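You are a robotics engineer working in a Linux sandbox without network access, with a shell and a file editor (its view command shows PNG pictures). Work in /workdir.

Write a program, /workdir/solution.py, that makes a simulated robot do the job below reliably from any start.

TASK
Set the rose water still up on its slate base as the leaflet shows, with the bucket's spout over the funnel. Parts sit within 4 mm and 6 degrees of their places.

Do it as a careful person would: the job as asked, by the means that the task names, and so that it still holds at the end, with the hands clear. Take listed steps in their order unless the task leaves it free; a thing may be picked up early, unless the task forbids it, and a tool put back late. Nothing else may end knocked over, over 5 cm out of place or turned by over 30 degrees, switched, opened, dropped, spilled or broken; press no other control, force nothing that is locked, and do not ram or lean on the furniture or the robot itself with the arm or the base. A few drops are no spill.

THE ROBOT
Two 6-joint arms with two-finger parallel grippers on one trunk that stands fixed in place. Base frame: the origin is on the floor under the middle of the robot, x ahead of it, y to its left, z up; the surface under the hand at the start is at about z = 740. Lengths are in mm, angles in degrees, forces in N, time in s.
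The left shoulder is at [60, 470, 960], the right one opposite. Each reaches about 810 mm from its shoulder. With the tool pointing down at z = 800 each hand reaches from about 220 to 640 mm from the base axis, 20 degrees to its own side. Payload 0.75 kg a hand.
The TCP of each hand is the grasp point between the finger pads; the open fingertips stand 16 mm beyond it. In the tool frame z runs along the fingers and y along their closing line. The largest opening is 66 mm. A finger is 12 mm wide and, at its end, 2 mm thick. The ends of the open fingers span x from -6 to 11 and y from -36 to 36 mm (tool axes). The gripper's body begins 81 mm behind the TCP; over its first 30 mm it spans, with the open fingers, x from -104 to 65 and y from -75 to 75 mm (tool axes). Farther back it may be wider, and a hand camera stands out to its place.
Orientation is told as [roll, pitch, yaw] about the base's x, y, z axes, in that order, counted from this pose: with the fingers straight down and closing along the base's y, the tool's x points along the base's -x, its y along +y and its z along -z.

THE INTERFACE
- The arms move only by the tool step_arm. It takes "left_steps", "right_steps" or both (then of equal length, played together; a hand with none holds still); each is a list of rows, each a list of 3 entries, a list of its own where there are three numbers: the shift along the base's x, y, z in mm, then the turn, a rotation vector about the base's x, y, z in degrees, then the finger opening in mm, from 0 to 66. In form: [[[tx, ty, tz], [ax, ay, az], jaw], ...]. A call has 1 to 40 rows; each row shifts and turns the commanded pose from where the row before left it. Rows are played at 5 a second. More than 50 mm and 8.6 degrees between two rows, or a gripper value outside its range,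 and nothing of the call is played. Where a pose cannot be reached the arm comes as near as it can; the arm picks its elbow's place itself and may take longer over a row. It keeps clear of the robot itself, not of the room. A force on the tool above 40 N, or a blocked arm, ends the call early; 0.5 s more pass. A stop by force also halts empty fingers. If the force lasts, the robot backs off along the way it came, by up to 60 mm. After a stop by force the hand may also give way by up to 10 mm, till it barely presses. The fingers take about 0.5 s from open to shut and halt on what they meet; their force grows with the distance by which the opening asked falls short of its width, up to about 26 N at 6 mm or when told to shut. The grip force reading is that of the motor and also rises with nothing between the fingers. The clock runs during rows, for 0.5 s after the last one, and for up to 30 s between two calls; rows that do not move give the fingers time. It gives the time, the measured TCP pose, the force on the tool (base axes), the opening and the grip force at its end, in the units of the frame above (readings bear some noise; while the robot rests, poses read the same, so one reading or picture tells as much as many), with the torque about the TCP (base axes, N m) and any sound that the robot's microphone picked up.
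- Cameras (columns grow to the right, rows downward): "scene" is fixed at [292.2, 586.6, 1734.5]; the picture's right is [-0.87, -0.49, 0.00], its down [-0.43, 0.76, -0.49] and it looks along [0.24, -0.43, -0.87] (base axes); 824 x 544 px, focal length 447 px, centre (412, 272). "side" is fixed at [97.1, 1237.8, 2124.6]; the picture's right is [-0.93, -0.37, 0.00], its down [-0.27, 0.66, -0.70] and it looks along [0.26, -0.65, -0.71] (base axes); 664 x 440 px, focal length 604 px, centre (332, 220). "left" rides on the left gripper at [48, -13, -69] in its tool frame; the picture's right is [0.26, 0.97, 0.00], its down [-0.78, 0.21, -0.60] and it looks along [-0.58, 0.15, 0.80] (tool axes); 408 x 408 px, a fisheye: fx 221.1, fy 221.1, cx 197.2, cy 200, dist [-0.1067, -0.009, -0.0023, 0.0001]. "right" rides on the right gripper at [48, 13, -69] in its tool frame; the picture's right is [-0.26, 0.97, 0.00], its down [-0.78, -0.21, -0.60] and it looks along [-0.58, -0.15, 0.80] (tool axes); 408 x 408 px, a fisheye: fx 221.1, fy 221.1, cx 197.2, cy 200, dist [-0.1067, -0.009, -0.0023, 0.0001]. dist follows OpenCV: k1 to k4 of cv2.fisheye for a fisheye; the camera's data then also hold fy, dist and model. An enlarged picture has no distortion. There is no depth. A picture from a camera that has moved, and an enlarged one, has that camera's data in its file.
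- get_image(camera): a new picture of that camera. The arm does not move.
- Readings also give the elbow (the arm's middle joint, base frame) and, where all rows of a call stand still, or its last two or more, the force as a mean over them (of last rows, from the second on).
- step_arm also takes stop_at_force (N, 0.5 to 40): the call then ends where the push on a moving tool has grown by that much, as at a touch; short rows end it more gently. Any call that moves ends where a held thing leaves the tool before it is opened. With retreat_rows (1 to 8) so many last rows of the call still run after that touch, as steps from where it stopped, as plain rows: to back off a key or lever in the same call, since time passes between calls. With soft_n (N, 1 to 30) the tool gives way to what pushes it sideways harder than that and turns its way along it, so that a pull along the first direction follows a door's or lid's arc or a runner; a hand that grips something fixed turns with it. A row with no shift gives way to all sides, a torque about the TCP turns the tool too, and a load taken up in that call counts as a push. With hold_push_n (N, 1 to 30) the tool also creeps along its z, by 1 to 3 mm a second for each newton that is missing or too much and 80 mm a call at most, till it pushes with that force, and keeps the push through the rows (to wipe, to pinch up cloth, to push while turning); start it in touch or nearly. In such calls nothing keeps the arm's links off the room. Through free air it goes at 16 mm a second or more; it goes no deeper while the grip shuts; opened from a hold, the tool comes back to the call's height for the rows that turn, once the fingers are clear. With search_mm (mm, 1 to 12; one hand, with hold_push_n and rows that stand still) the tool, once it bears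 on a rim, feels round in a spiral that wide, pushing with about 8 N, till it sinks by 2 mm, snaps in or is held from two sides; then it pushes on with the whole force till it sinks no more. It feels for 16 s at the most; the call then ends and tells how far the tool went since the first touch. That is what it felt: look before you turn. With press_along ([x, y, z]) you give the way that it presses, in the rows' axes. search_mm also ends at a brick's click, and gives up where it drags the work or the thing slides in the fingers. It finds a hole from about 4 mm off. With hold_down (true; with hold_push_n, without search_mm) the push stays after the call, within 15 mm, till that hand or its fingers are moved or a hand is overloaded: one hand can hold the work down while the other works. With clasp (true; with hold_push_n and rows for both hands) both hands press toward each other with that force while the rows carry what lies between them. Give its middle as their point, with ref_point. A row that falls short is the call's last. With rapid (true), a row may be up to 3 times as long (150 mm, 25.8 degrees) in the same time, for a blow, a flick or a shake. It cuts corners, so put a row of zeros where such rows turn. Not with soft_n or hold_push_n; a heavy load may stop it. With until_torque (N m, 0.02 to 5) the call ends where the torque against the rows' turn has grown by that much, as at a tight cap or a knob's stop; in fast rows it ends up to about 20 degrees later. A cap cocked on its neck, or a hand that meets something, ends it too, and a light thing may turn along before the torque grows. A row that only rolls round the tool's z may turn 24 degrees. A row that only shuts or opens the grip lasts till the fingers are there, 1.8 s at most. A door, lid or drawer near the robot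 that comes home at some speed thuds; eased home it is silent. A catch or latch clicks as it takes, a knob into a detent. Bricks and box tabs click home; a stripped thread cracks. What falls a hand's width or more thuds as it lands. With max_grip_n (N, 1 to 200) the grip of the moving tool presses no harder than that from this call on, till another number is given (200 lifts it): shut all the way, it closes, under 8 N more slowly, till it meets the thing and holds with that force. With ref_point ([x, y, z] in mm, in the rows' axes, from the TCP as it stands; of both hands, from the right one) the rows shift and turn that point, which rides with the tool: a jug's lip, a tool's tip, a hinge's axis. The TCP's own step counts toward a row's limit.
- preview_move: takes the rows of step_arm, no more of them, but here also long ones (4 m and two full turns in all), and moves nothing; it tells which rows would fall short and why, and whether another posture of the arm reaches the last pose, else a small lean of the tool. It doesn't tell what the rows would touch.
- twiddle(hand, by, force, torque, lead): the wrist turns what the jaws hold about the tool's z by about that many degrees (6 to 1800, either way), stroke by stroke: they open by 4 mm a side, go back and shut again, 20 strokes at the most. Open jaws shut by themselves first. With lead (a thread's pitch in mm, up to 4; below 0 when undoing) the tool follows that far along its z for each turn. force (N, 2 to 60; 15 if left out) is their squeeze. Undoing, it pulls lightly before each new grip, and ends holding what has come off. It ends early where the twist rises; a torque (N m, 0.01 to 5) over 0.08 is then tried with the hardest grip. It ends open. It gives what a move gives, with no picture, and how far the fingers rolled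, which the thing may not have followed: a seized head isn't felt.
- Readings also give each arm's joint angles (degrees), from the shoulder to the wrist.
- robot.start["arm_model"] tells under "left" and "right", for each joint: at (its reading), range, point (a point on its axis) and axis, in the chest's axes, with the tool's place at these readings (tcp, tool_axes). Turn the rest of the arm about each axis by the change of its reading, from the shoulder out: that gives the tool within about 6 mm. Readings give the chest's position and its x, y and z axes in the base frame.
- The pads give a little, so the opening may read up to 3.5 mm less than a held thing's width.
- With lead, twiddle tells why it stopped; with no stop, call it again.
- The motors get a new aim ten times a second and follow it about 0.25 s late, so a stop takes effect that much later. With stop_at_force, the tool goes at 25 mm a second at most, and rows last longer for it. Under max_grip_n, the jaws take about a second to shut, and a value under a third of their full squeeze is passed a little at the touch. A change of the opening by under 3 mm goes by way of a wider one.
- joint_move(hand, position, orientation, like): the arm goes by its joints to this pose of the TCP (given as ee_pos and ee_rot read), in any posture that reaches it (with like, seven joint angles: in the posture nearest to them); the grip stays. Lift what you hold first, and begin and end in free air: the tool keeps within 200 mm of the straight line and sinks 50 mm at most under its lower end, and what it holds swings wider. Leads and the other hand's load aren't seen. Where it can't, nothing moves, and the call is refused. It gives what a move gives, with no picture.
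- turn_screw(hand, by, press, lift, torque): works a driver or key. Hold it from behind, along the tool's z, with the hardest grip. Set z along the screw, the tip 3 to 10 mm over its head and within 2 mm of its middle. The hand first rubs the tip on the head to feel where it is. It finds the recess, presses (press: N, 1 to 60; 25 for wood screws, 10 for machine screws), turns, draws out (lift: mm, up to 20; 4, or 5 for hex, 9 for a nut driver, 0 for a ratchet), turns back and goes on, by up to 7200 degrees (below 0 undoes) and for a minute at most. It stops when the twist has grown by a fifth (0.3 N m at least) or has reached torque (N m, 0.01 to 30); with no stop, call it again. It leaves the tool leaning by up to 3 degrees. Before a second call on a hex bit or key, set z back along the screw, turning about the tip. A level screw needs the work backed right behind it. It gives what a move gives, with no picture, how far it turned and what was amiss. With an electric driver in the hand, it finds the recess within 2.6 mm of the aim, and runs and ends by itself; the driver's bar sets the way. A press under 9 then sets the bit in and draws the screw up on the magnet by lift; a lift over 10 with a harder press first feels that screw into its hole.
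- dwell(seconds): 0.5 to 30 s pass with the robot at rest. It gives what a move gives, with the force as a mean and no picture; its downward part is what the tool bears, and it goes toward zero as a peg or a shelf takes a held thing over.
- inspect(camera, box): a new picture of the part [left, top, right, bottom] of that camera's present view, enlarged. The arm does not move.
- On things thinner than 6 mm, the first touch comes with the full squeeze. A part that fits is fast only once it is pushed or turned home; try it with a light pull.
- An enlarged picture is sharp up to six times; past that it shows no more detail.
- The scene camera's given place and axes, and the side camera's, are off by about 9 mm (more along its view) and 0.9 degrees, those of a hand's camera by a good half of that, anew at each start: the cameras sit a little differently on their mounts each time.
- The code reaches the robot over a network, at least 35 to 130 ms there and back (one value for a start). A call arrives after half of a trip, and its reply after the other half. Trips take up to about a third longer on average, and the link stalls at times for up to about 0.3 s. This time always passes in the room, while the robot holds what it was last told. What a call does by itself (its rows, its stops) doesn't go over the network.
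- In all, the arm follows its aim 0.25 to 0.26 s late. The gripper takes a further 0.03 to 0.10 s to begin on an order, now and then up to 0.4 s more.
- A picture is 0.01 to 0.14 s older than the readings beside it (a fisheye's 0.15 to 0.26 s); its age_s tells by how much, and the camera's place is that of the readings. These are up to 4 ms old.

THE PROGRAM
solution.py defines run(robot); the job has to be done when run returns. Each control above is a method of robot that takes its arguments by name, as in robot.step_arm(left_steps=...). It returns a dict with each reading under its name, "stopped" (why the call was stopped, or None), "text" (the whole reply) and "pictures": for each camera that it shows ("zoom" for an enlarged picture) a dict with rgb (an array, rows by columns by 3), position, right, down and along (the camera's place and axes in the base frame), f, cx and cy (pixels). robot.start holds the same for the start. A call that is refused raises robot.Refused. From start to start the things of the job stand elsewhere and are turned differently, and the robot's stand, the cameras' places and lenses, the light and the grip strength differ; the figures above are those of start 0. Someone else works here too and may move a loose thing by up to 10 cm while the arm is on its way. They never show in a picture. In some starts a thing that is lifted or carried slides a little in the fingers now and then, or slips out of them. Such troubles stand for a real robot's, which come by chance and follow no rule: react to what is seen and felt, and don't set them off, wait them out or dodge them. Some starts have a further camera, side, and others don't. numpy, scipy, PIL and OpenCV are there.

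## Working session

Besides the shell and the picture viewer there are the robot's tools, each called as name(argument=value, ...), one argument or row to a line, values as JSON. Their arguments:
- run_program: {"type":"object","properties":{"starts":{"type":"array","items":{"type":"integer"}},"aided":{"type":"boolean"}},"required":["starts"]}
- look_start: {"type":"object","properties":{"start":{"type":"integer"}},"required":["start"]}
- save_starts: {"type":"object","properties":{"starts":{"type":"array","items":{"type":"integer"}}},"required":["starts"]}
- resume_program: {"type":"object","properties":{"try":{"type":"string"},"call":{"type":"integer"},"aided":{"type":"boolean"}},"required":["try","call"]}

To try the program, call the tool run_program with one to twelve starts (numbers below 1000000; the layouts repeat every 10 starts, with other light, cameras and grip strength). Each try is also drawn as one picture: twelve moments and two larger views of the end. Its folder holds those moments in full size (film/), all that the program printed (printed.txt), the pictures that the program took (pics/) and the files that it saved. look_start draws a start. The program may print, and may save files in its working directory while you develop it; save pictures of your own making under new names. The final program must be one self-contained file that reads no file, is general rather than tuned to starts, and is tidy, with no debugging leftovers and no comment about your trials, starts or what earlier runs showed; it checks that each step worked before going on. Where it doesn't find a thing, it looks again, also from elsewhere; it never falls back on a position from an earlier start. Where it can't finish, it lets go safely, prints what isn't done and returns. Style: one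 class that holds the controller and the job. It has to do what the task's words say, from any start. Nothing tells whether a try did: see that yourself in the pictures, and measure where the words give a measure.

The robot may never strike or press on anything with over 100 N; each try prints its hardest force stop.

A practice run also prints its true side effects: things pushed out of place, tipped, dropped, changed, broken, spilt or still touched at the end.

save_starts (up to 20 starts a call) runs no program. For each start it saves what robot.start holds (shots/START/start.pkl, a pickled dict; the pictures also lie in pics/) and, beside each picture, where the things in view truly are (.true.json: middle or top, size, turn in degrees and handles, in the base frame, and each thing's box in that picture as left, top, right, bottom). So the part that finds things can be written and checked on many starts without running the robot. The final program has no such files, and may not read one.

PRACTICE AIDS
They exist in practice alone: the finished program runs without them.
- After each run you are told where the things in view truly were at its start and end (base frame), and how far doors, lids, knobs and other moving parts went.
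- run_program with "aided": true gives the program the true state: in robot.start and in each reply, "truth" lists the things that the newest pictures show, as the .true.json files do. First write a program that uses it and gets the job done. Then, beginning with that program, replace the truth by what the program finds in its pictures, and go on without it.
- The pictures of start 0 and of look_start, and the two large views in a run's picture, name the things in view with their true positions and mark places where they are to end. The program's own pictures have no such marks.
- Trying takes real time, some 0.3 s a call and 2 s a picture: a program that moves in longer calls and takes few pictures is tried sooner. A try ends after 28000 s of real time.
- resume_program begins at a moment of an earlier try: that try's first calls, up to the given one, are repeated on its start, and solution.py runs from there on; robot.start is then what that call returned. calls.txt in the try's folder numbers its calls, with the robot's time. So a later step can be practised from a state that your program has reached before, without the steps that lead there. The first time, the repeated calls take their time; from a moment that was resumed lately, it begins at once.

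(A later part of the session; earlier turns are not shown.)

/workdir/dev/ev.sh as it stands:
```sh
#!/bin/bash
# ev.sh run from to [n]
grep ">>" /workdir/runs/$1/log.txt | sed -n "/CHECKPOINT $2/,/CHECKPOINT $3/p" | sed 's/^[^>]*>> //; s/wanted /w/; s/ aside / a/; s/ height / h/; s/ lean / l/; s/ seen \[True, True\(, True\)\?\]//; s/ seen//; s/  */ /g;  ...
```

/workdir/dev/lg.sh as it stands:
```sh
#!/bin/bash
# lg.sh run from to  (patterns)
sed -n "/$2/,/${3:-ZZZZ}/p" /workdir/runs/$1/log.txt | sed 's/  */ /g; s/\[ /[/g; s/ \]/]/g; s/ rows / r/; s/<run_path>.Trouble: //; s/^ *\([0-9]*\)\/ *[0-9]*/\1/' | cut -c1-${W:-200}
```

View /workdir/view/a.png

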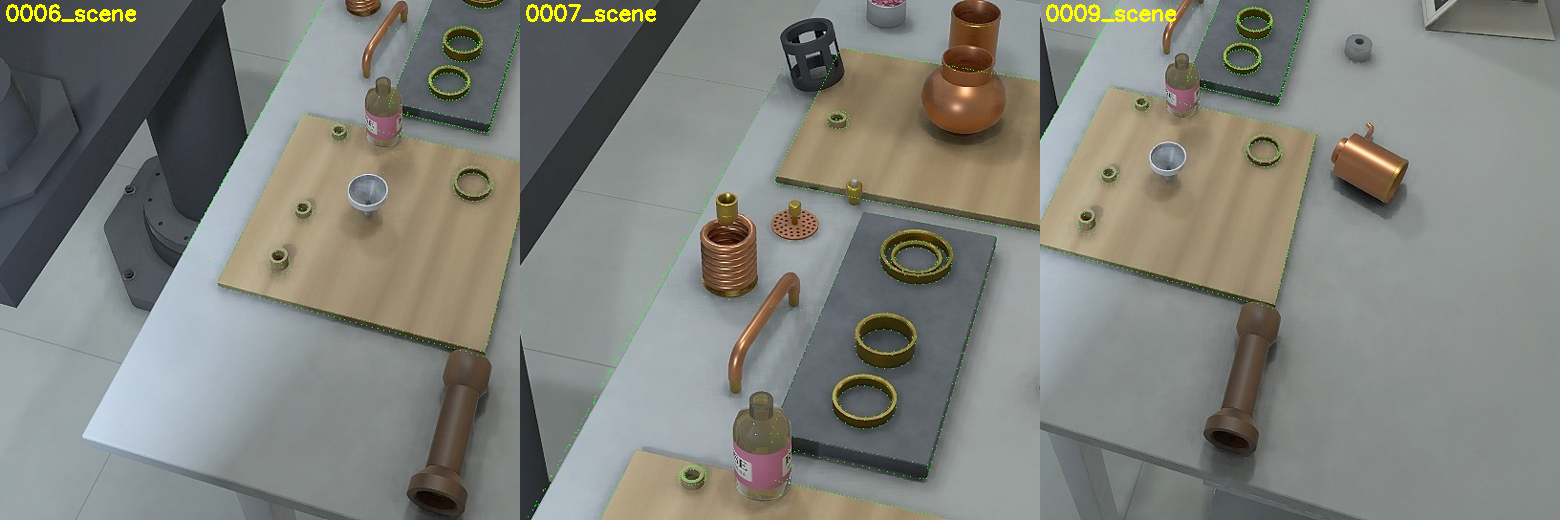

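```bash
cd /workdir; cat src/d_vision.py; grep -n "front" src/*.py
```

```text
# ---------------------------------------------------------------------- vision
# Poses in this section are in the camera's frame; twists are in its axes, about the shape's centre.

BINS = 8


class Picture:
    """An undistorted picture, the camera node that took it, and the patch of table to search in it."""

    def __init__(self, data, camera, patch=None):
        self.camera, self.patch = camera, patch
        self.f, self.middle = data["f"], np.array([data["cx"], data["cy"]])
        self.rgb = np.ascontiguousarray(data["rgb"])
        self.size = np.array(self.rgb.shape[1::-1])
        colours = self.rgb.astype("f4")
        grey = colours.mean(2, keepdims=True)
        self.tones = cv2.GaussianBlur(np.concatenate([grey, 1.7 * (colours - grey)], 2), (0, 0), .6)
        self.made, self.explained = {}, set()

    def pixels(self, points):
        return self.f * points[..., :2] / np.maximum(points[..., 2:], 1) + self.middle

    def shows(self, points, margin=3):
        pixels = self.pixels(points)
        return np.all((pixels > margin) & (pixels < self.size - margin), -1) & (points[..., 2] > 20)

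    @cached_property
    def edges(self):
        """For each of BINS directions, how clearly each pixel lies on an edge across it, from 0 to 127."""
        smooth = cv2.GaussianBlur(self.tones, (0, 0), .7)
        dx, dy = (cv2.Sobel(smooth, -1, *order, scale=1 / 8) for order in ((1, 0), (0, 1)))
        light = (smooth[..., 0] + 12) ** -2
        xx, xy, yy = (np.einsum("ijk,ijk->ij", a, b) * light for a, b in ((dx, dx), (dx, dy), (dy, dy)))
        power = xx + yy
        gain = 127 / .4 / (power + max(.015 ** 2, 9 * float(np.median(power[::4, ::4]))))
        return [(np.maximum((xx - yy) * cos + 2 * xy * sin - .6 * power, 0) * gain).astype("u1")
                for cos, sin in np.transpose(circle(BINS)).tolist()]

    def erase(self, mask):
        """Leaves the edges under the mask out of all later searches."""
        self.edges, self.made = [edge * ~mask for edge in self.edges], {}

    def edge_maps(self, blur):
        """For each direction, stacked, how near an edge across it is, less what is usual around."""
        if blur not in self.made:
            maps = []
            for edge in self.edges:
                near = cv2.GaussianBlur(cv2.dilate(edge, np.ones((blur + 1, blur + 1))), (0, 0), .7 * blur)
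                usual = cv2.blur(near, (8 * blur + 9,) * 2)
                maps.append(np.pad(cv2.addWeighted(near, 1, usual, -.7, 0, dtype=cv2.CV_8S), 1))
            self.made[blur] = np.vstack(maps)
        return self.made[blur]

    def agreement(self, x, y, normals, blur):
        """For each column of pixel places, how well edges with these normals, one to a row, are met there."""
        (height, width), maps = self.rgb.shape[:2], self.edge_maps(blur)
        bins = (np.round(np.arctan2(normals[:, 1], normals[:, 0]) / np.pi * BINS) % BINS).astype("i4")
        index = (np.clip(y, -1, height) + 1).astype("i4") * (width + 2) + (np.clip(x, -1, width) + 1).astype("i4")
        return maps.take(index + bins[:, None] * (height + 2) * (width + 2)).sum(0, "i4") / (127 * len(x))

    def busy(self, points, radius):
        """Whether there are edges enough around each point for a thing of this radius."""
        reach = radius * self.f / np.median(points[:, 2])
        total = cv2.boxFilter((np.max(self.edges, 0) > 50).astype("f4"), -1, (int(2 * reach) + 1,) * 2, normalize=False)
        x, y = np.clip(self.pixels(points), 0, self.size - 1).astype(int).T
        return total[y, x] > 8 * reach

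    def crossings(self, pixels, normals, reach):
        """Along each normal, the offsets at which an edge crosses it squarely, and how clear each is."""
        offsets = np.arange(-np.ceil(reach) - 1, np.ceil(reach) + 1.1, .5)
        line, along = pixels[:, None] + offsets[:, None] * normals[:, None] - .5, normals[:, None, ::-1] * [1, -1]
        strips = [cv2.remap(self.tones, (line + side * along).astype("f4"), None, cv2.INTER_LINEAR,
                            borderMode=cv2.BORDER_REPLICATE) for side in (-1.5, 0, 1.5)]
        mean = sum(strips) / 3
        slope, skewed = norm(mean[:, 2:] - mean[:, :-2]), norm(strips[2] - strips[0])[:, 2:-2] / 3
        before, here, after = slope[:, :-2], slope[:, 1:-1], slope[:, 2:]
        between = np.clip(.25 * (after - before) / (2 * here - after - before + 1e-6), -.3, .3)
        contrast = here / (mean[:, 2:-2, 0] + 12)
        clear = (here >= after) & (here > before)
        clear = clear * contrast ** 2 / (contrast ** 2 + .035 ** 2) * np.exp(-.5 * (skewed / (.35 * here + .3)) ** 2)
        best = np.argsort(-clear, 1)[:, :6]
        return np.take_along_axis(offsets[2:-2] + between, best, 1), np.take_along_axis(clear, best, 1)

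    def colour_miss(self, shape, pose, hidden):
        """How far the hues at the shape's place are from its own."""
        eye, misses = inverse(pose)[:3, 3], [0.0]
        for colour, points, normals in shape.patches:
            points = points[np.sum(unit(eye - points) * normals, 1) > .25]
            points = apply(pose, points[~shape.hides(points, eye, -.3)])
            points = points[self.shows(points) & ~hidden(points)]
            if len(points) >= 8:
                seen = self.rgb[tuple(self.pixels(points).astype(int).T[::-1])] + 6.0
                hue, own = np.median(seen / seen.sum(1, keepdims=True), 0) - 1 / 3, colour - 1 / 3
                misses.append(norm(hue - own * np.clip(hue @ own / (own @ own), .75, 1.45)))
        return max(misses)


class Outline:
    """The edges that a shape at some pose draws in a picture."""

    def __init__(self, picture, shape, pose, hidden, count):
        index, outer, share = shape.contour(inverse(pose)[:3, 3], count,
                                            hidden and (lambda points: picture.shows(apply(pose, points))))
        points, pieces = apply(pose, shape.point[index]), shape.piece[index] @ pose[:3, :3].T
        keep = ~hidden(points) if hidden and len(points) else np.ones(len(points), bool)
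        self.share, self.centre = share * keep.sum() / max(len(keep), 1), apply(pose, shape.centre)
        self.points, self.outer, self.pixels = points[keep], outer[keep], picture.pixels(points[keep])
        self.normals = unit(picture.pixels(self.points + .1 * pieces[keep]) - self.pixels)[:, ::-1] * [1, -1]
        self.scale = picture.f / self.points[:, 2]

    def motion(self, directions):
        """Pixels that each edge moves along its direction for each unit of a twist."""
        depth = -np.sum(directions * self.points[:, :2], 1) / self.points[:, 2]
        pull = np.c_[directions, depth] * self.scale[:, None]
        return np.c_[pull, cross(self.points - self.centre, pull)]


class Fit:
    """A shape's pose as one picture shows it, with how sure and how good that is."""

    def __init__(self, picture, shape, guess, covariance, hidden, pose):
        self.quality = self.share = 0.0
        pivot, stiffness = apply(guess, shape.centre), np.linalg.inv(covariance)
        for widths in ((2.5, 2.5, 2, 2, 1.5, 1.5), (1.5, 1.5, 1.2, 1, 1, 1), (1, .8, .7, .7, .7, .7)):
            outline = Outline(picture, shape, pose, hidden, 170)
            if len(outline.points) < 12:
                return
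            offsets, clear = picture.crossings(outline.pixels, outline.normals, 3 * widths[0] + 4)
            rows, twist = outline.motion(outline.normals), np.zeros(6)
            gone = lever(apply(pose, shape.centre) - pivot) @ twist_between(guess, pose, pivot)
            trust = np.where(outline.outer, 1, .6) / (.3 ** 2 + (.15 * outline.scale) ** 2)
            trust *= 40 * np.sqrt(outline.share) / len(trust)
            for width in widths:
                width = np.hypot(width, .15 * outline.scale)[:, None]
                misses = offsets - (rows @ twist)[:, None]
                chances = clear * np.exp(-.5 * (misses / width) ** 2)
                met = chances.sum(1)
                weighted = rows.T * trust * met / (met + .15)
                self.information = weighted @ rows
                self.pull = weighted @ (np.sum(chances * misses, 1) / (met + 1e-9))
                step = np.linalg.solve(self.information + stiffness, self.pull - stiffness @ (gone + twist))
                twist, self.pull = twist + step, self.pull - self.information @ step
            pose = nudge(pose, twist, outline.centre)
        misses = (offsets - (rows @ twist)[:, None]) / (1.2 * width)
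        found = [np.max(clear * np.exp(-.5 * (misses - aside) ** 2), 1).mean() for aside in (0, -5, -3.5, 3.5, 5)]
        self.quality = (found[0] - np.mean(found[1:])) / (1 - np.mean(found[1:])) / shape.clarity
        self.pose, self.share, self.outline = pose, outline.share, outline


def fit_near(picture, shape, guess, covariance, hidden, tries=2):
    """The best fit of the shape among the poses that the covariance allows around the guess."""
    outline = Outline(picture, shape, guess, hidden, 60)
    poses, chance = [guess], np.random.default_rng(0)
    if len(outline.points) >= 12:
        root = np.linalg.cholesky(covariance)
        across, down = ((outline.motion(0 * outline.normals + axis) @ root).astype("f4") for axis in np.eye(2))
        sway = np.sqrt(np.mean(np.sum(across ** 2 + down ** 2, 1)) / 2)
        if sway > 1.5:
            blur = 2 if sway < 25 else 4
            x, y = outline.pixels.T[..., None].astype("f4")
            sideways = (outline.motion(outline.normals) @ root).astype("f4")
            values, axes = np.linalg.eigh(sideways.T @ sideways / len(x))
            draws = 1.2 * chance.standard_normal((int(np.clip(12 * sway ** 2, 400, 6000)), 6), "f4")
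            for stride in (4, 3, 2, 1.5, 1, 0):
                scores = picture.agreement(x + across @ draws.T, y + down @ draws.T, outline.normals, blur)
                draws, best = draws[np.argsort(.004 * np.sum(draws ** 2, 1) - scores)[:500]], []
                while len(draws) and len(best) < 12:
                    best.append(draws[0])
                    draws = draws[((draws - draws[0]) @ axes) ** 2 @ values > blur ** 2]
                jitter = axes * np.minimum(.3 * stride * blur / np.sqrt(np.abs(values) + 1e-9), .2 * stride)
                draws = np.vstack([best, np.repeat(best, 50, 0)
                                   + chance.standard_normal((50 * len(best), 6), "f4") @ jitter.T]).astype("f4")
            poses = [nudge(guess, root @ draw, outline.centre) for draw in best[:tries]] + poses * int(sway < 4)
    return max((Fit(picture, shape, guess, covariance, hidden, pose) for pose in poses), key=lambda fit: fit.quality)


def detail_seen(picture, kind, pose, hidden):
    """How much of a thing's detail, such as a spout, is seen at a pose, less how much of it is missed."""
    back = inverse(pose)
    outline = Outline(picture, kind.detail, pose,
                      lambda points: kind.core.hides(apply(back, points), back[:3, 3], -.3), 30)
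    if len(outline.points) < 4:
        return 0
    scale = outline.scale.mean()
    width, size = np.hypot(1, .8 * scale), norm(np.ptp(outline.pixels, axis=0)) / scale / (2 * kind.detail.radius)
    offsets, clear = picture.crossings(outline.pixels, outline.normals, 2.5 * width)
    met = np.max(clear * np.exp(-.5 * (offsets / width) ** 2), 1)
    return size * outline.share * np.mean((met - .35) * ~hidden(outline.points))


def best_spin(picture, kind, pose):
    """The turn about its own axis at which a thing's edges beyond its core are best met, and how well."""
    spins, scores = turns_about_z(np.arange(0, 360 / kind.fold, 180 if kind.core_fold else 6)), []
    for spin in spins:
        outline = Outline(picture, kind.shape, pose @ spin, None, 100)
        off = kind.core.distance(apply(inverse(pose @ spin), outline.points)) > 1
        x, y = outline.pixels[off].T[..., None]
        scores.append(off.mean() * picture.agreement(x, y, outline.normals[off], 2)[0] if off.any() else 0)
    return max(scores), spins[np.argmax(scores)]


def scan(picture, shape, rests, places):
    """Slides the shape over the places (x, y, z) in each rest pose; gives each place's best score and pose."""
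    eye, view = picture.camera.pose[:3, 3], inverse(picture.camera.pose)
    scores, best = np.full(len(places), -1.0), np.zeros(len(places), int)
    sights = unit(places - eye)[:, :2]
    cells = np.floor((sights - sights.min(0)) / .3) @ [1, 100]
    blur, count = (2, 30) if shape.radius < 100 else (4, 50)
    for cell in np.unique(cells):
        group = np.flatnonzero(cells == cell)
        middle = places[group].mean(0)
        steps = (places[group] - middle) @ view[:3, :3].T
        steps = np.c_[steps[:, :2] * picture.f + steps[:, 2:] * picture.middle, steps[:, 2]].T.astype("f4", "C")
        for number, rest in enumerate(rests):
            if unit(eye - middle) @ rest[:3, :3] @ shape.front < .22 * norm(shape.front):
                continue
            outline = Outline(picture, shape, view @ shift(middle) @ rest, None, count)
            points = (np.c_[outline.pixels, np.ones(len(outline.pixels))] * outline.points[:, 2:]).T.astype("f4")
            for first in range(0, len(group), 2000):
                x, y, z = steps[:, None, first:first + 2000] + points[..., None]
                score, some = picture.agreement(x / z, y / z, outline.normals, blur), group[first:first + 2000]
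                better = score > scores[some]
                scores[some[better]], best[some[better]] = score[better], number
    return scores, best
src/a_geometry.py:268:    A shape with a `front` can only be told from that side.
src/a_geometry.py:271:    def __init__(self, solids, step=1.5, clarity=1.0, vague=(0, 0), front=(0, 0, 0)):
src/a_geometry.py:272:        self.solids, self.clarity, self.front = solids, clarity, np.array(front)
src/b_things.py:62:                if rotation[0] @ self.shape.front <= 0:
src/b_things.py:89:             fold=1, step=4, rough=6, clarity=.8, front=leaning[:3, 2]),
src/d_vision.py:217:            if unit(eye - middle) @ rest[:3, :3] @ shape.front < .22 * norm(shape.front):
```

```bash
cd /workdir; W=3000 dev/ev.sh 019_start97 bucket coil2 60; echo; W=170 dev/lg.sh 019_start97 'CHECKPOINT bucket call' 'TROUBLE' | tail -62
```

```text
CHECKPOINT bucket call 333;PICK bucket right width 58 tilt 30 cost 1.2 at [ 608.5 -436.9 790.7] q [ 14.4 58. 49.7 -31.5 77.6 103.2];in hand: shift [ 0.6 -0.2 0.6] turn [-0.3 0.1 -0.1] width 58.0;w35.7 a2.9 h34.8 l0.4;w35.7 a3.8 h34.9 l4.3;w35.7 a3.2 h35.3 l4.3;w15.7 a1.1 h11.8 l3.3;w3.7 a1.2 h2.8 l0.5;w-2.0 a0.9 h-0.6 l0.7;check a0.2 h-1.1 l0.6;check a0.7 h0.3 l3.5;check a0.8 h0.2 l3.4;CHECKPOINT coil call 361;PICK coil right width 19 tilt 45 cost 0.0 at [ 491.4 -166. 786.4] q [ 19.9 47.9 70.4 45.7 75.1 -117. ];in hand: shift [-0.1 0.1 -2.1] turn [ 0.7 -0.7 -0.5] width 18.8;w93.8 a1.9 h91.0 l1.0 [T, F];w93.8 a1.6 h90.5 l1.4 [T, F];w93.8 a1.8 h90.5 l1.5 [T, F];TROUBLE the place for the coil is not where it was;STILL burn 0.7/0.4/0.0 wick 0.5/-0.1/0.4 stan 0.3/0.1/0.5 pot 0.6/0.2/0.3 siev 0.8/0.1/0.1 colu 0.6/0.2/0.4 bask 0.6/-0.6/0.1 dome 0.5/-0.1/0.0 bott 0.5/0.6/0.0 funn 0.2/-0.1/0.2 pill 1.2/0.8/0.4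;CHECKPOINT bucket2 call 408;TROUBLE the bucket was not found;STILL burn 0.7/0.4/0.0 wick 0.5/-0.1/0.4 stan 0.3/0.1/0.5 pot 0.6/0.2/0.2 siev 0.8/0.1/0.1 colu 0.7/0.3/0.4 bask 0.6/-0.7/0.1 dome 0.5/-0.2/0.0 bott 0.8/0.1/0.3 funn 0.3/0.1/0.1;CHECKPOINT pillar2 call 490;found pillar L0 [516.6 -15. 828.3] tilt 12 q0.58 -> T 0.70;check a0.8 h2.9 l7.8 [F, T];check a0.8 h2.9 l7.8 [F, T];PICK pillar right width 52 tilt 45 cost 0.0 at [521.1 -2.9 828.1] q [ 41.2 46.3 56.8 22.3 44.7 -40. ];TROUBLE the fingers did not close squarely on the pillar;STILL burn 0.7/0.4/0.0 wick 0.5/-0.1/0.4 stan 0.3/0.1/0.5 pot 0.6/0.3/0.2 siev 0.8/0.1/0.1 colu 0.7/0.3/0.4 bask 0.6/-0.7/0.1 dome 0.5/-0.2/0.0 bott 0.9/0.3/0.3 funn 0.4/0.1/0.1;CHECKPOINT pillar3 call 545;check a1.4 h0.3 l0.4;check a0.8 h0.6 l0.4;CHECKPOINT bucket3 call 549;TROUBLE the bucket was not found;STILL burn 0.7/0.4/0.0 wick 0.5/-0.1/0.4 stan 0.2/-0.0/0.6 pot 0.5/0.4/0.2 siev 0.8/0.1/0.1 colu 0.7/0.3/0.4 bask 0.6/-0.7/0.1 dome 0.5/-0.2/0.0 bott 1.1/0.2/0.5 funn 0.4/0.1/0.2 pill 0.5/0.7/0.3;CHECKPOINT bucket4 call 633;TROUBLE the right arm did not get where it was sent;TROUBLE the bucket was not found;STILL burn 0.7/0.4/0.0 wick 0.5/-0.1/0.4 stan 0.2/-0.0/0.6 pot 0.4/0.4/0.2 siev 0.8/0.1/0.1 colu 0.7/0.5/0.5 bask 0.6/-0.7/0.1 dome 0.5/-0.3/0.1 bott 0.7/0.2/0.3 funn 0.4/0.2/0.1 pill 0.5/0.8/0.3;CHECKPOINT bucket5 call 709;


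1428 0334_scene | slate + q0.63 s0.53 x12 d0.0 | bucket ? q0.60 s0.22 x27 d0.0 | coil + q0.52 s0.32 x0 d0.0 | pipe + q0.75 s1.00 x1 d0.0
1429 0335_scene | bucket ? q0.63 s0.21 x79 d0.0
1430 planned bucket ('bucket', None)
1430 0336_side | bucket + q0.71 s1.00 x85 d2.6
1430 >> PICK bucket right width 58 tilt 30 cost 1.2 at [608.5 -436.9 790.7] q [14.4 58. 49.7 -31.5 77.6 103.2]
1437 #337 r r40 pos [624.5 -380.7 887.4] F [3.6 2.1 0.4] w 66.0 
1442 #339 r r12 pos [625.7 -412.8 832.3] F [3. 0.3 0.8] w 66.0 
1444 0338_right | bucket + q0.66 s1.00 x2 d0.5 | cooler + q0.85 s0.07 x1 d0.2
1447 #341 r r7 pos [627.5 -421.9 817.] F [1.1 -0.4 1.3] w 66.0 
1448 #342 r r7 pos [628.9 -429.1 806.5] F [1.4 0.2 1.8] w 66.0 
1451 #343 r r8 pos [628.3 -429.5 805.8] F [2.7 2.3 5.8] w 58.0 
1455 #344 r r10 pos [627.7 -429.8 836.9] F [5.1 1. -4.2] w 58.0 
1457 0340_right | bucket + q0.67 s1.00 x1 d0.1 | cooler + q0.79 s0.08 x0 d0.1
1457 0345_right | bucket + q0.70 s1.00 x0 d0.3
1457 >> in hand: shift [0.6 -0.2 0.6] turn [-0.3 0.1 -0.1] width 58.0
1469 #346 r r40 pos [516.2 -12.5 974.7] F [-2.9 -3.8 -2.1] w 58.0 
1470 #347 r r2 pos [516.3 -12.4 974.6] F [-3. -3.8 -1.8] w 58.0 
1472 0348_right | bucket + q0.66 s0.99 x0 d0.1 | pillar + q0.59 s0.60 x0 d0.0 | slate + q0.66 s0.27 x1 d0.0 | burner ? q0.00 s0.00 | wick ho ? q0.00 s0.00 | stand ? q0.57
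1472 >> wanted 35.7 aside 2.9 height 34.8 lean 0.4 seen [True, True]
1477 0349_scene | bucket + q0.57 s0.95 x60 d1.6 | pillar + q0.68 s0.71 x3 d0.3 | slate + q0.71 s0.14 x6 d0.0 | pot ? q0.84 s0.02 | sieve ? q0.00 s0.00 | column + q0.79 s0
1477 >> wanted 35.7 aside 3.8 height 34.9 lean 4.3 seen [True, True]
1480 0350_side | bucket + q0.69 s0.99 x1 d0.9 | pillar + q0.70 s0.71 x3 d0.2 | slate + q0.70 s0.15 x2 d0.0 | burner ? q0.79 s0.06 | wick ho ? q0.00 s0.00 | stand ? q0.36 
1480 >> wanted 35.7 aside 3.2 height 35.3 lean 4.3 seen [True, True]
1484 #351 r r8 pos [515. -11.4 952.] F [9.5 7. -0.6] w 58.0 
1486 0352_right | bucket + q0.64 s0.99 x41 d1.9 | pillar + q0.61 s0.38 x1 d0.0 | slate + q0.65 s0.28 x1 d0.0 | burner ? q0.00 s0.00 | wick ho ? q0.00 s0.00 | stand ? q0.3
1486 >> wanted 15.7 aside 1.1 height 11.8 lean 3.3 seen [True, True]
1492 #353 r r6 pos [514.1 -10.8 943.] F [-4.3 -3.1 -1.9] w 58.0 
1494 0354_right | bucket + q0.66 s0.99 x1 d0.1 | pillar + q0.53 s0.32 x1 d0.0 | slate + q0.63 s0.27 x1 d0.0 | burner ? q0.00 s0.00 | wick ho ? q0.00 s0.00 | stand ? q0.27
1494 >> wanted 3.7 aside 1.2 height 2.8 lean 0.5 seen [True, True]
1501 #355 r r5 pos [514.7 -9.6 939.6] F [4.7 4.1 7.6] w 58.0 
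1504 0356_right | bucket + q0.62 s1.00 x1 d0.0 | pillar + q0.53 s0.32 x1 d0.0 | slate + q0.65 s0.27 x2 d0.0 | burner ? q0.00 s0.00 | wick ho ? q0.00 s0.00 | stand ? q0.28
1504 >> wanted -2.0 aside 0.9 height -0.6 lean 0.7 seen [True, True]
1509 #357 r r6 pos [513.5 -11.4 936.1] F [-0.6 0.1 0.1] w 66.0 
1511 #358 r r10 pos [508.1 -33.3 976.2] F [4.1 5.1 0.3] w 66.0 
1514 0359_right | bucket + q0.65 s1.00 x7 d3.8 | pillar + q0.46 s0.36 x4 d0.0 | slate + q0.62 s0.32 x1 d0.0 | burner ? q0.00 s0.00 | wick ho ? q0.00 s0.00 | stand ? q0.33
1514 >> check aside 0.2 height -1.1 lean 0.6 seen [True, True]
1518 0360_scene | bucket + q0.70 s1.00 x47 d2.1 | pillar + q0.69 s0.40 x4 d0.1 | slate + q0.64 s0.20 x2 d0.0 | pot + q0.80 s0.14 x1 d0.0 | sieve ? q0.00 s0.00 | column ? 
1518 >> check aside 0.7 height 0.3 lean 3.5 seen [True, True]
1522 0361_side | bucket + q0.69 s1.00 x1 d0.1 | pillar + q0.71 s0.37 x2 d0.0 | slate + q0.64 s0.25 x1 d0.0 | burner ? q0.72 s0.07 | wick ho ? q0.00 s0.00 | stand ? q0.27 
1522 >> check aside 0.8 height 0.2 lean 3.4 seen [True, True]
1522 >> CHECKPOINT coil call 361
1527 planned coil ('coil', None)
1527 0362_scene | slate + q0.54 s0.54 x13 d0.0 | coil + q0.73 s0.41 x2 d0.2 | pipe + q0.79 s1.00 x1 d0.0
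1527 >> PICK coil right width 19 tilt 45 cost 0.0 at [491.4 -166. 786.4] q [19.9 47.9 70.4 45.7 75.1 -117.]
1533 #363 r r19 pos [521.5 -227.1 898.6] F [-1.3 -0.1 1.2] w 35.0 
1537 #365 r r12 pos [501.6 -187.5 854.3] F [1.7 -0.3 1.] w 35.0 
1539 0364_right | coil + q0.71 s1.00 x1 d0.1
1541 #367 r r7 pos [494.5 -173.7 841.3] F [0.9 0.2 1.3] w 35.0 
1542 #368 r r7 pos [489.1 -166.5 829.7] F [-1.8 -0.4 1.4] w 35.0 
1544 #369 r r8 pos [488.6 -166.5 829.6] F [-1.7 -1.6 2.8] w 18.8 
1547 #370 r r10 pos [487.9 -168.1 858.] F [-1.2 0.3 -4.1] w 18.8 
1549 0366_right | coil + q0.70 s1.00 x1 d0.1
1549 0371_right | coil + q0.61 s0.94 x1 d0.5
1549 >> in hand: shift [-0.1 0.1 -2.1] turn [0.7 -0.7 -0.5] width 18.8
1557 #372 r r33 pos [513.5 -10.5 1081.7] F [0.8 0.1 1.1] w 18.8 
1559 0373_right | coil + q0.51 s0.92 x3 d0.3 | bucket - q0.02 s0.61 | slate ? q0.82 s0.04 | bottle + q0.46 s0.30 x2 d0.0 | funnel + q0.62 s0.49 x1 d0.0 | pillar ? q0.00 s
1559 >> wanted 93.8 aside 1.9 height 91.0 lean 1.0 seen [True, False]
1563 0374_scene | coil + q0.56 s0.88 x3 d1.1 | bucket - q0.01 s0.87 | column ? q0.00 s0.00 | basket ? q0.00 s0.00 | dome + q0.79 s0.64 x1 d0.0 | bottle ? q0.27 s0.35 | fu
1563 >> wanted 93.8 aside 1.6 height 90.5 lean 1.4 seen [True, False]
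1566 0375_side | coil + q0.53 s0.97 x4 d0.3 | bucket - q0.05 s0.86 | slate ? q0.74 s0.03 | stand ? q0.00 s0.00 | pot + q0.85 s0.17 x0 d0.0 | sieve ? q0.00 s0.00 | column 
1566 >> wanted 93.8 aside 1.8 height 90.5 lean 1.5 seen [True, False]
1566 >> TROUBLE the place for the coil is not where it was
```

```bash
cd /workdir; python dev/mont.py 019_start97 356 359 360 361 362 364 373 374 375; cp view/a.png view/b.png; cat dev/mont.py
```

```text
import sys,cv2,numpy as np,glob
run=sys.argv[1]; names=sys.argv[2:]; H=520
ims=[]
for n in names:
    f=sorted(glob.glob(f'/workdir/runs/{run}/ov/{int(n):04d}_*'))[0]; i=cv2.imread(f)
    if i.shape[1]>i.shape[0]*1.2: w=i.shape[0]; x=(i.shape[1]-w)//2; i=i[:,x:x+w]
    i=cv2.resize(i,(H,H),interpolation=cv2.INTER_CUBIC); i=(255*(i/255.)**.75).astype('u1'); cv2.putText(i,f.split('/')[-1][:-4],(5,20),0,.7,(0,255,255),2); ims.append(i)
c=min(3,len(ims)); ims+=[0*ims[0]]*(-len(ims)%c)
cv2.imwrite('/workdir/view/a.png',np.vstack([np.hstack(ims[k:k+c]) for k in range(0,len(ims),c)]))
```

View /workdir/view/b.png

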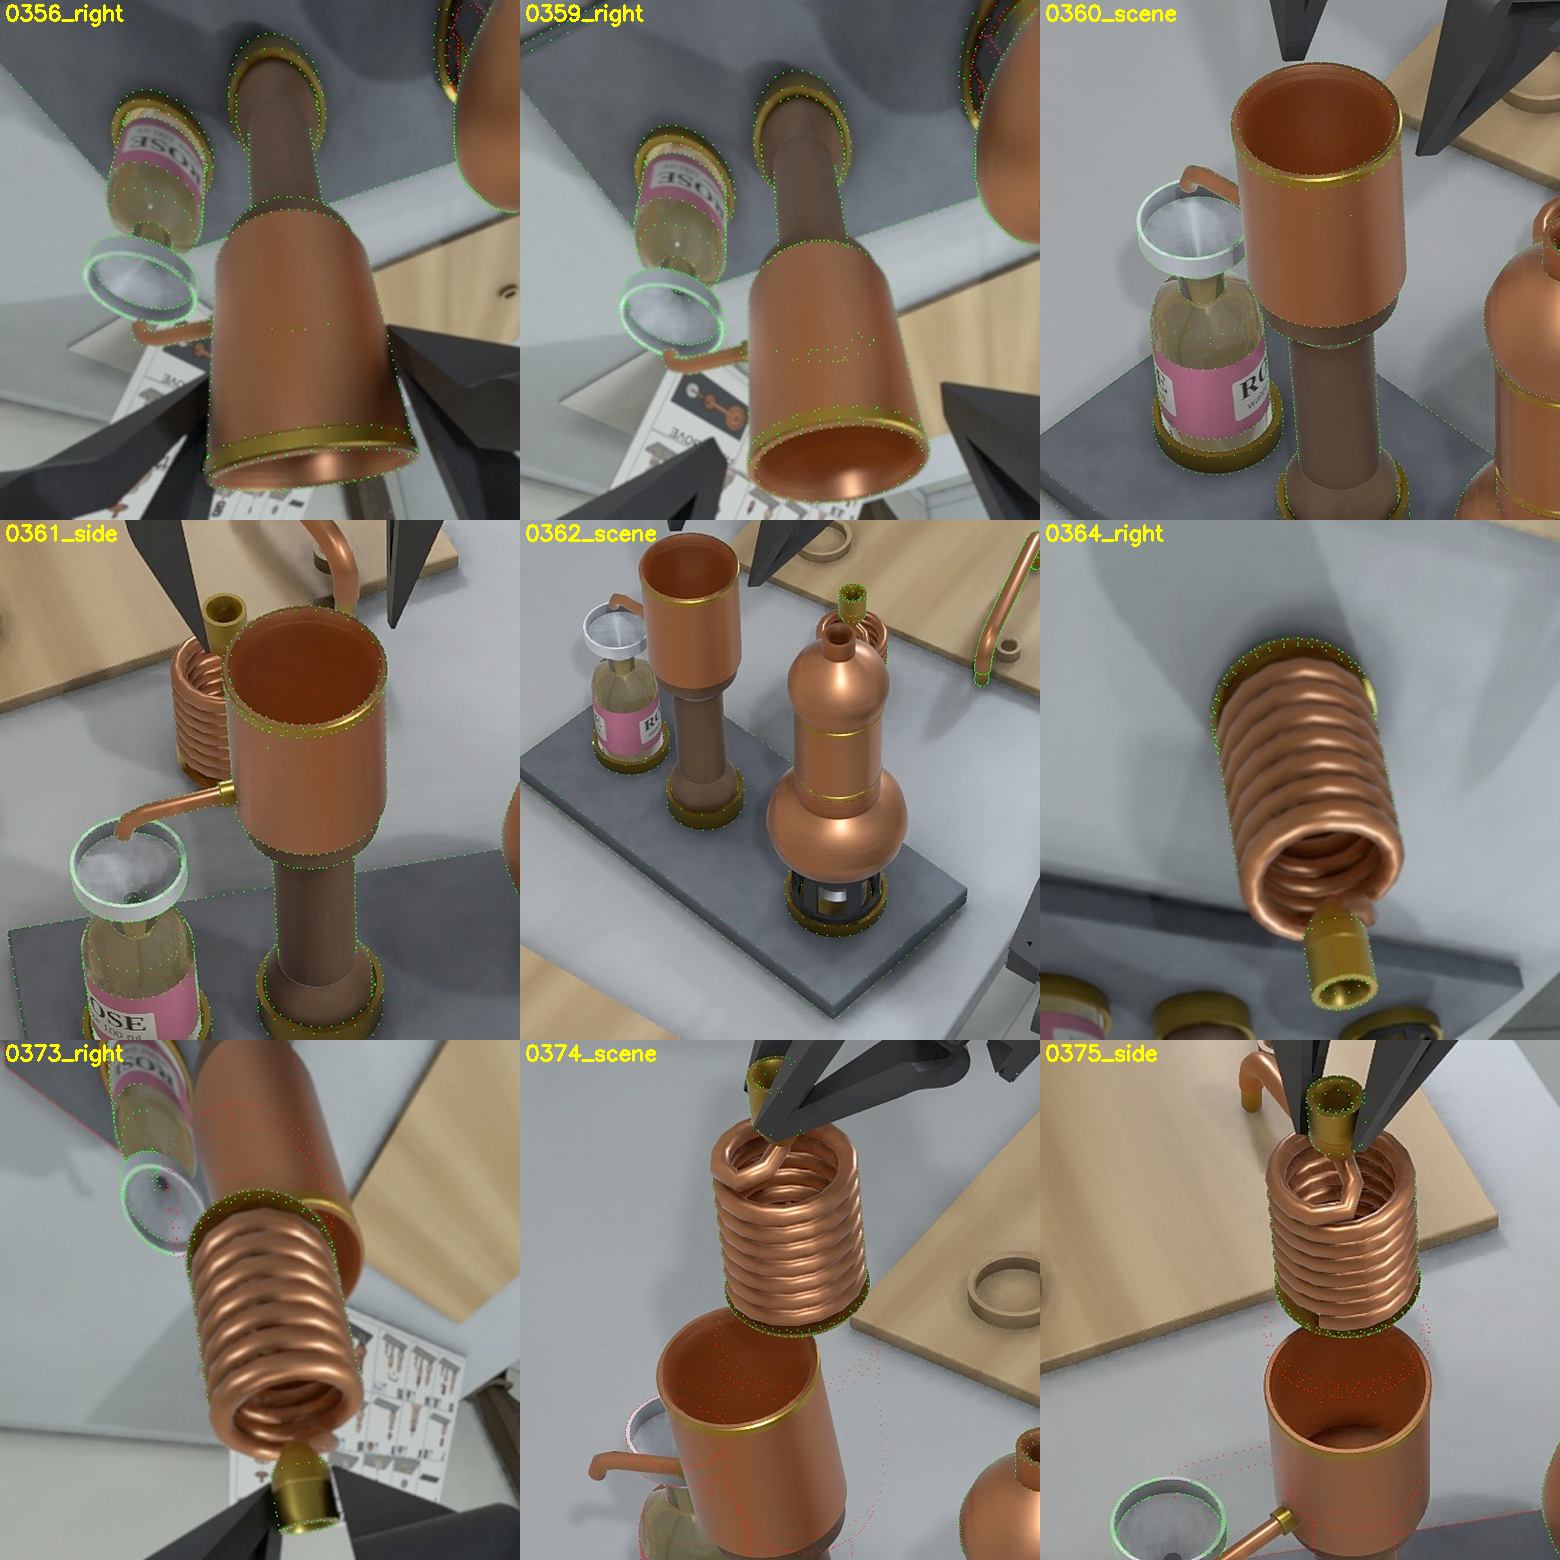

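```bash
cd /workdir; cat dev/replay.py; sed -n 1,270p src/c_estimate.py | sed -n 110,270p
```

```text
"""usage: from replay import *; b, robot = load('011_start39'[, 'pot'])  -> builder + robot that replays recorded replies"""
import sys, os, pickle, glob, types, cv2, numpy as np
class Diverged(BaseException): pass
class Robot:
    class Refused(Exception): pass
    def __init__(s, run, first=0, last=1e9):
        d = f'/workdir/runs/{run}'; s.rec, s.last = {}, last; f = open(d + '/rec.pkl', 'rb'); zs = []
        s.start = pickle.load(open(d + '/start.pkl', 'rb')) if os.path.exists(d + '/start.pkl') else None
        while True:
            try: r = pickle.load(f)
            except EOFError: break
            s.rec[r[0]] = r
            if r[1] == 'inspect': zs.append(r[0])
        files = sorted(glob.glob(d + '/pics/*_zoom.png'), key=lambda p: int(p.split('/')[-1].split('_')[0]))
        s.files = dict(zip(zs, files[-len(zs):])); s.n = first
    def data(s, n):
        p = dict(s.rec[n][3]['pictures']['zoom']); p['rgb'] = cv2.imread(s.files[n])[:, :, ::-1].copy(); return p
    def __getattr__(s, name):
        def call(**k):
            s.n += 1
            if s.n > s.last or s.n not in s.rec or s.rec[s.n][1] != name or k.get('camera') != s.rec[s.n][2].get('camera'): raise Diverged(s.n, name)
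            rep = dict(s.rec[s.n][3])
            if name == 'inspect': rep['pictures'] = {'zoom': s.data(s.n)}
            return rep
        return call
def load(run, ck=None, last=1e9):
    d = f'/tmp/rp_start{run.split("start")[-1]}'; os.makedirs(d + '/ov', exist_ok=True); os.chdir(d)
    m = types.ModuleType('<run_path>'); sys.modules['<run_path>'] = m
    exec(compile(open('/workdir/dev/lib.py').read() + open('/workdir/dev/wrap.py').read(), '/workdir/solution.py', 'exec'), m.__dict__)
    r = Robot(run, 0, last); spy = m.Spy(r)
    if ck:
        u = m.Upk(open(f'/workdir/runs/{run}/ck_{ck}.pkl', 'rb')); u.robot = spy; spy.n, dd = u.load(); r.n = spy.n; b = m.Dev.__new__(m.Dev); b.__dict__ = dd; m.patch(b)
    else: b = m.Dev(spy)
    return m, b, r

DOWN = np.diag([-1.0, 1, -1])
UPPER_ARM, FOREARM, HAND = np.array([60.0, 0, 300]), 300.0, 199.7
LOWEST = np.array([-120, -60, 20, -168, 6, -170]) * DEG
HIGHEST = np.array([120, 70.5, 165, 168, 120, 170]) * DEG
MIDDLE = np.array([0, 10, 90, 0, 60, 0]) * DEG
OPEN, FINGER_BALLS, ARM_BALLS = 66.0, 54, 11


def links(joints):
    """Elbows, wrists and tool poses for rows of joint angles, in the shoulder's frame."""
    upper = about("ZY", joints[:, :2])
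    fore = about("ZY", np.c_[joints[:, 0], joints[:, 1] + joints[:, 2]])
    hand = fore @ about("ZYZ", joints[:, 3:])
    elbow = upper @ UPPER_ARM
    wrist = elbow + FOREARM * fore[:, :, 2]
    return elbow, wrist, frames(hand, wrist + HAND * hand[:, :, 2])


def joints_for(tools):
    """Joint angles with elbow and wrist bent forward; out of reach, the elbow reads below its range."""
    wrist = tools[:, :3, 3] - HAND * tools[:, :3, 2]
    waist, out, upper = np.arctan2(wrist[:, 1], wrist[:, 0]), norm(wrist[:, :2]), norm(UPPER_ARM)
    bend = np.arccos(np.clip((norm(wrist) ** 2 - upper ** 2 - FOREARM ** 2) / (2 * upper * FOREARM), -1, 1))
    lean = np.arctan2(out, wrist[:, 2]) - np.arctan2(FOREARM * np.sin(bend), upper + FOREARM * np.cos(bend))
    crook = np.arctan2(UPPER_ARM[0], UPPER_ARM[2])
    w = about("ZY", np.c_[waist, lean + bend]).transpose(0, 2, 1) @ tools[:, :3, :3]
    return np.c_[waist, lean - crook, bend + crook, np.arctan2(w[:, 1, 2], w[:, 0, 2]),
                 np.arccos(np.clip(w[:, 2, 2], -1, 1)), np.arctan2(w[:, 2, 1], -w[:, 2, 0])]


def in_range(joints, margin=0.0):
    return np.all((joints > LOWEST + margin) & (joints < HIGHEST - margin), axis=-1)


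@lru_cache(8)
def finger_shape(opening):
    """The two fingers in the tool's frame."""
    gap = opening / 2 - .17
    cuts = ((16, -1.54, 8.3, 0, 1.5), (-30, -18.96, 17.29, 4.82, 22.05), (-62, -32, 30, 6, 24))
    loops = np.array([[(a, gap + c, z), (b, gap + c, z), (b, gap + d, z), (a, gap + d, z)] for z, a, b, c, d in cuts])
    return Shape([Block(loops[k:k + 2] * [1, side, 1]) for k in (0, 1) for side in (1, -1)])


@lru_cache(16)
def hand_balls(opening, side):
    """Balls (x, y, z, radius) in the tool's frame: FINGER_BALLS over the fingers, then those over the rest."""
    cuts = ((14.8, -2, 8.6, 1.2, 1.2), (10, -4, 9.6, 2.4, 1.9), (4, -6, 10.8, 4.2, 2.9), (-4, -9, 12.2, 6.4, 4.3),
            (-14, -13, 14.2, 9.2, 6), (-26, -17.5, 16.6, 12.6, 8.2), (-41, -23, 22, 14.5, 9.5),
            (-57, -29, 30, 16, 11), (-70, -22, 22, 17, 12))
    fingers = [(x, sign * (opening / 2 + y), z, r) for z, low, high, y, r in cuts
               for x in np.linspace(low + r, high - r, 3) for sign in (1, -1)]
    rail = [(x, y, -90, 20) for x in (-9, 9) for y in range(-60, 61, 20)]
    housing = [(-80, y, -121, 32) for y in (-16, 16)] + [(-45, 0, -128, 22)]
    lens = [(55, -15 * side, -84, 17), (32, -10 * side, -88, 12)]
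    return np.array(fingers + rail + housing + lens + [(0, 0, -122, 38), (0, 0, -152, 42), (0, 0, -190, 48)])


class Arm(Node):
    """One arm: what its motors read and were told, and where that truly puts its hand.

    It is `adrift` while the aim that its motors hold is not known.
    """

    wander = spread(.6, .13)

    def __init__(self, belief, name, reply):
        self.name, self.side = name, 1 if name == "left" else -1
        self.shoulder = shift((60, 470 * self.side, 960))
        self.faults = np.zeros((3, 6))
        sizes = np.r_[1.2, 1.2, 1.2, 2.2, 2.2, 2.2, np.full(6, .4), 0, .7, .7, 0, .7, 0] * DEG
        super().__init__(belief, Node(belief, None, self.shoulder, spread(6, .5)), np.eye(4), np.diag(sizes ** 2))
        self.tool = Node(belief, self, np.eye(4), self.wander)
        picture = reply["pictures"][name]
        self.camera = Node(belief, self.tool, inverse(self.read_pose(reply)) @ camera_pose(picture), spread(4.5, .4))
        self.joints = self.aim = joints_for((inverse(self.shoulder) @ self.read_pose(reply))[None])[0]
        self.bias, self.adrift = np.zeros(6), True
        self.jaw = self.opening = OPEN
        self.held = self.grip = self.origin = None
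        self.read(reply)

    def read_pose(self, reply):
        rotation = Rotation.from_euler("xyz", reply[self.name + "_ee_rot"], degrees=True).as_matrix()
        return frame(rotation @ DOWN, reply[self.name + "_ee_pos"])

    def read(self, reply):
        """Takes new readings. The small errors that no term explains change as the hand moves."""
        before, now = links(self.joints[None])[2][0], inverse(self.shoulder) @ self.read_pose(reply)
        self.joints, self.opening = joints_for(now[None])[0], reply[self.name + "_grip_width"]
        if reply[self.name + "_joint angles"][5] < 0:
            self.joints[3:] = self.joints[3:] * [1, -1, 1] - np.pi * np.sign(self.joints[3:]) * [1, 0, 1]
        gone = twist_between(before, now, before[:3, 3])
        kept = np.exp(-norm(gone[:3]) / 300 - norm(gone[3:]) / (40 * DEG) - .015)
        self.absorb(np.zeros(18))
        slot, local = self.tool.slot, self.tool.local
        self.tool.local = frame(turn(kept * turn_vector(local[:3, :3])), kept * local[:3, 3])
        self.belief.redefine(slot, kept * np.eye(len(self.belief.covariance))[slot], (1 - kept ** 2) * self.wander)

    @staticmethod
    def terms(joints):
        """What each joint's error is made of: a constant, its angle, and the lever of the load on it."""
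        elbow, wrist, tools = links(joints)
        out = np.c_[np.cos(joints[:, 0]), np.sin(joints[:, 0]), np.zeros(len(joints))]
        levers = np.zeros_like(joints)
        for joint, point in ((1, 0), (2, elbow), (4, wrist)):
            levers[:, joint] = np.sum((tools[:, :3, 3] - point) * out, 1) / 600
        return np.stack([np.ones_like(joints), joints - MIDDLE, levers], 1)

    def true_joints(self, joints):
        return joints + np.sum(self.terms(joints) * self.faults, 1)

    def true_links(self, joints):
        base, (elbow, wrist, tools) = self.parent.pose, links(self.true_joints(joints))
        return apply(base, elbow), apply(base, wrist), base @ tools @ self.tool.local

    def solve(self, tools):
        """The readings at which the hand truly has these poses."""
        joints = goal = joints_for(inverse(self.parent.pose) @ tools @ inverse(self.tool.local))
        for _ in range(2):
            joints = goal - np.sum(self.terms(joints) * self.faults, 1)
        return joints

    def aim_for(self, joints, way=0):
        """The aim that holds the arm's weight at a posture, and overcomes each joint's friction in its `way`."""
        elbow, wrist, tool = (link[0] for link in links(joints[None]))
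        out = np.array([np.cos(joints[0]), np.sin(joints[0]), 0])
        elbow, wrist, tool = elbow @ out, wrist @ out, tool[:3, 3] @ out
        loads = np.array([1, (.25 * elbow + .55 * wrist + .2 * tool) / 500, (.7 * wrist + .3 * tool - elbow) / 350,
                          1, (tool - wrist) / 200, 1])
        friction = np.maximum(np.abs(loads) * [.33, .86, .48, .14, .12, .25], .12)
        return joints + self.bias + (way * friction - loads * [0, 1.55, .52, 0, .22, 0]) * DEG

    def absorb(self, error):
        self.faults = self.faults + error.reshape(3, 6)
        self.local = links(self.true_joints(self.joints[None]))[2][0]

    def balls(self, joints, opening):
        """Centres for each row of joints, and radii, of balls that cover fingers, hand and arm, in that order."""
        elbow, wrist, tools = self.true_links(joints)
        hand, shoulder = hand_balls(opening, self.side), self.parent.pose[:3, 3]
        fore = [wrist + share * (elbow - wrist) for share in np.linspace(.1, 1, 7)]
        upper = [elbow + share * (shoulder - elbow) for share in (.2, .4, .6, .8)]
        centres = hand[:, :3] @ tools[:, :3, :3].transpose(0, 2, 1) + tools[:, None, :3, 3]
        return np.concatenate([centres, np.stack(fore + upper, 1)], 1), np.r_[hand[:, 3], [46] * 4, [58] * 3, [66] * 4]

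    def turns(self, pivot):
        """The twist about the pivot that each joint gives the hand."""
        base, joints = self.parent.pose, self.true_joints(self.joints[None])
        elbow, wrist, tool = (link[0] for link in links(joints))
        across, along = turn(EZ * joints[0, 0]) @ EY, unit(wrist - elbow)
        axes = np.array([EZ, across, across, along, turn(along * joints[0, 3]) @ across, tool[:3, 2]]) @ base[:3, :3].T
        points = apply(base, np.array([0 * EZ, 0 * EZ, elbow, wrist, wrist, wrist]))
        return np.c_[cross(axes, pivot - points), axes].T

    def own(self, pivot):
        return (self.turns(pivot)[:, None] * self.terms(self.joints[None])[0]).reshape(6, -1)


def camera_pose(picture):
    axes = np.array([picture["right"], picture["down"], picture["along"]], float).T
    return frame(Rotation.from_matrix(axes).as_matrix(), picture["position"])
```

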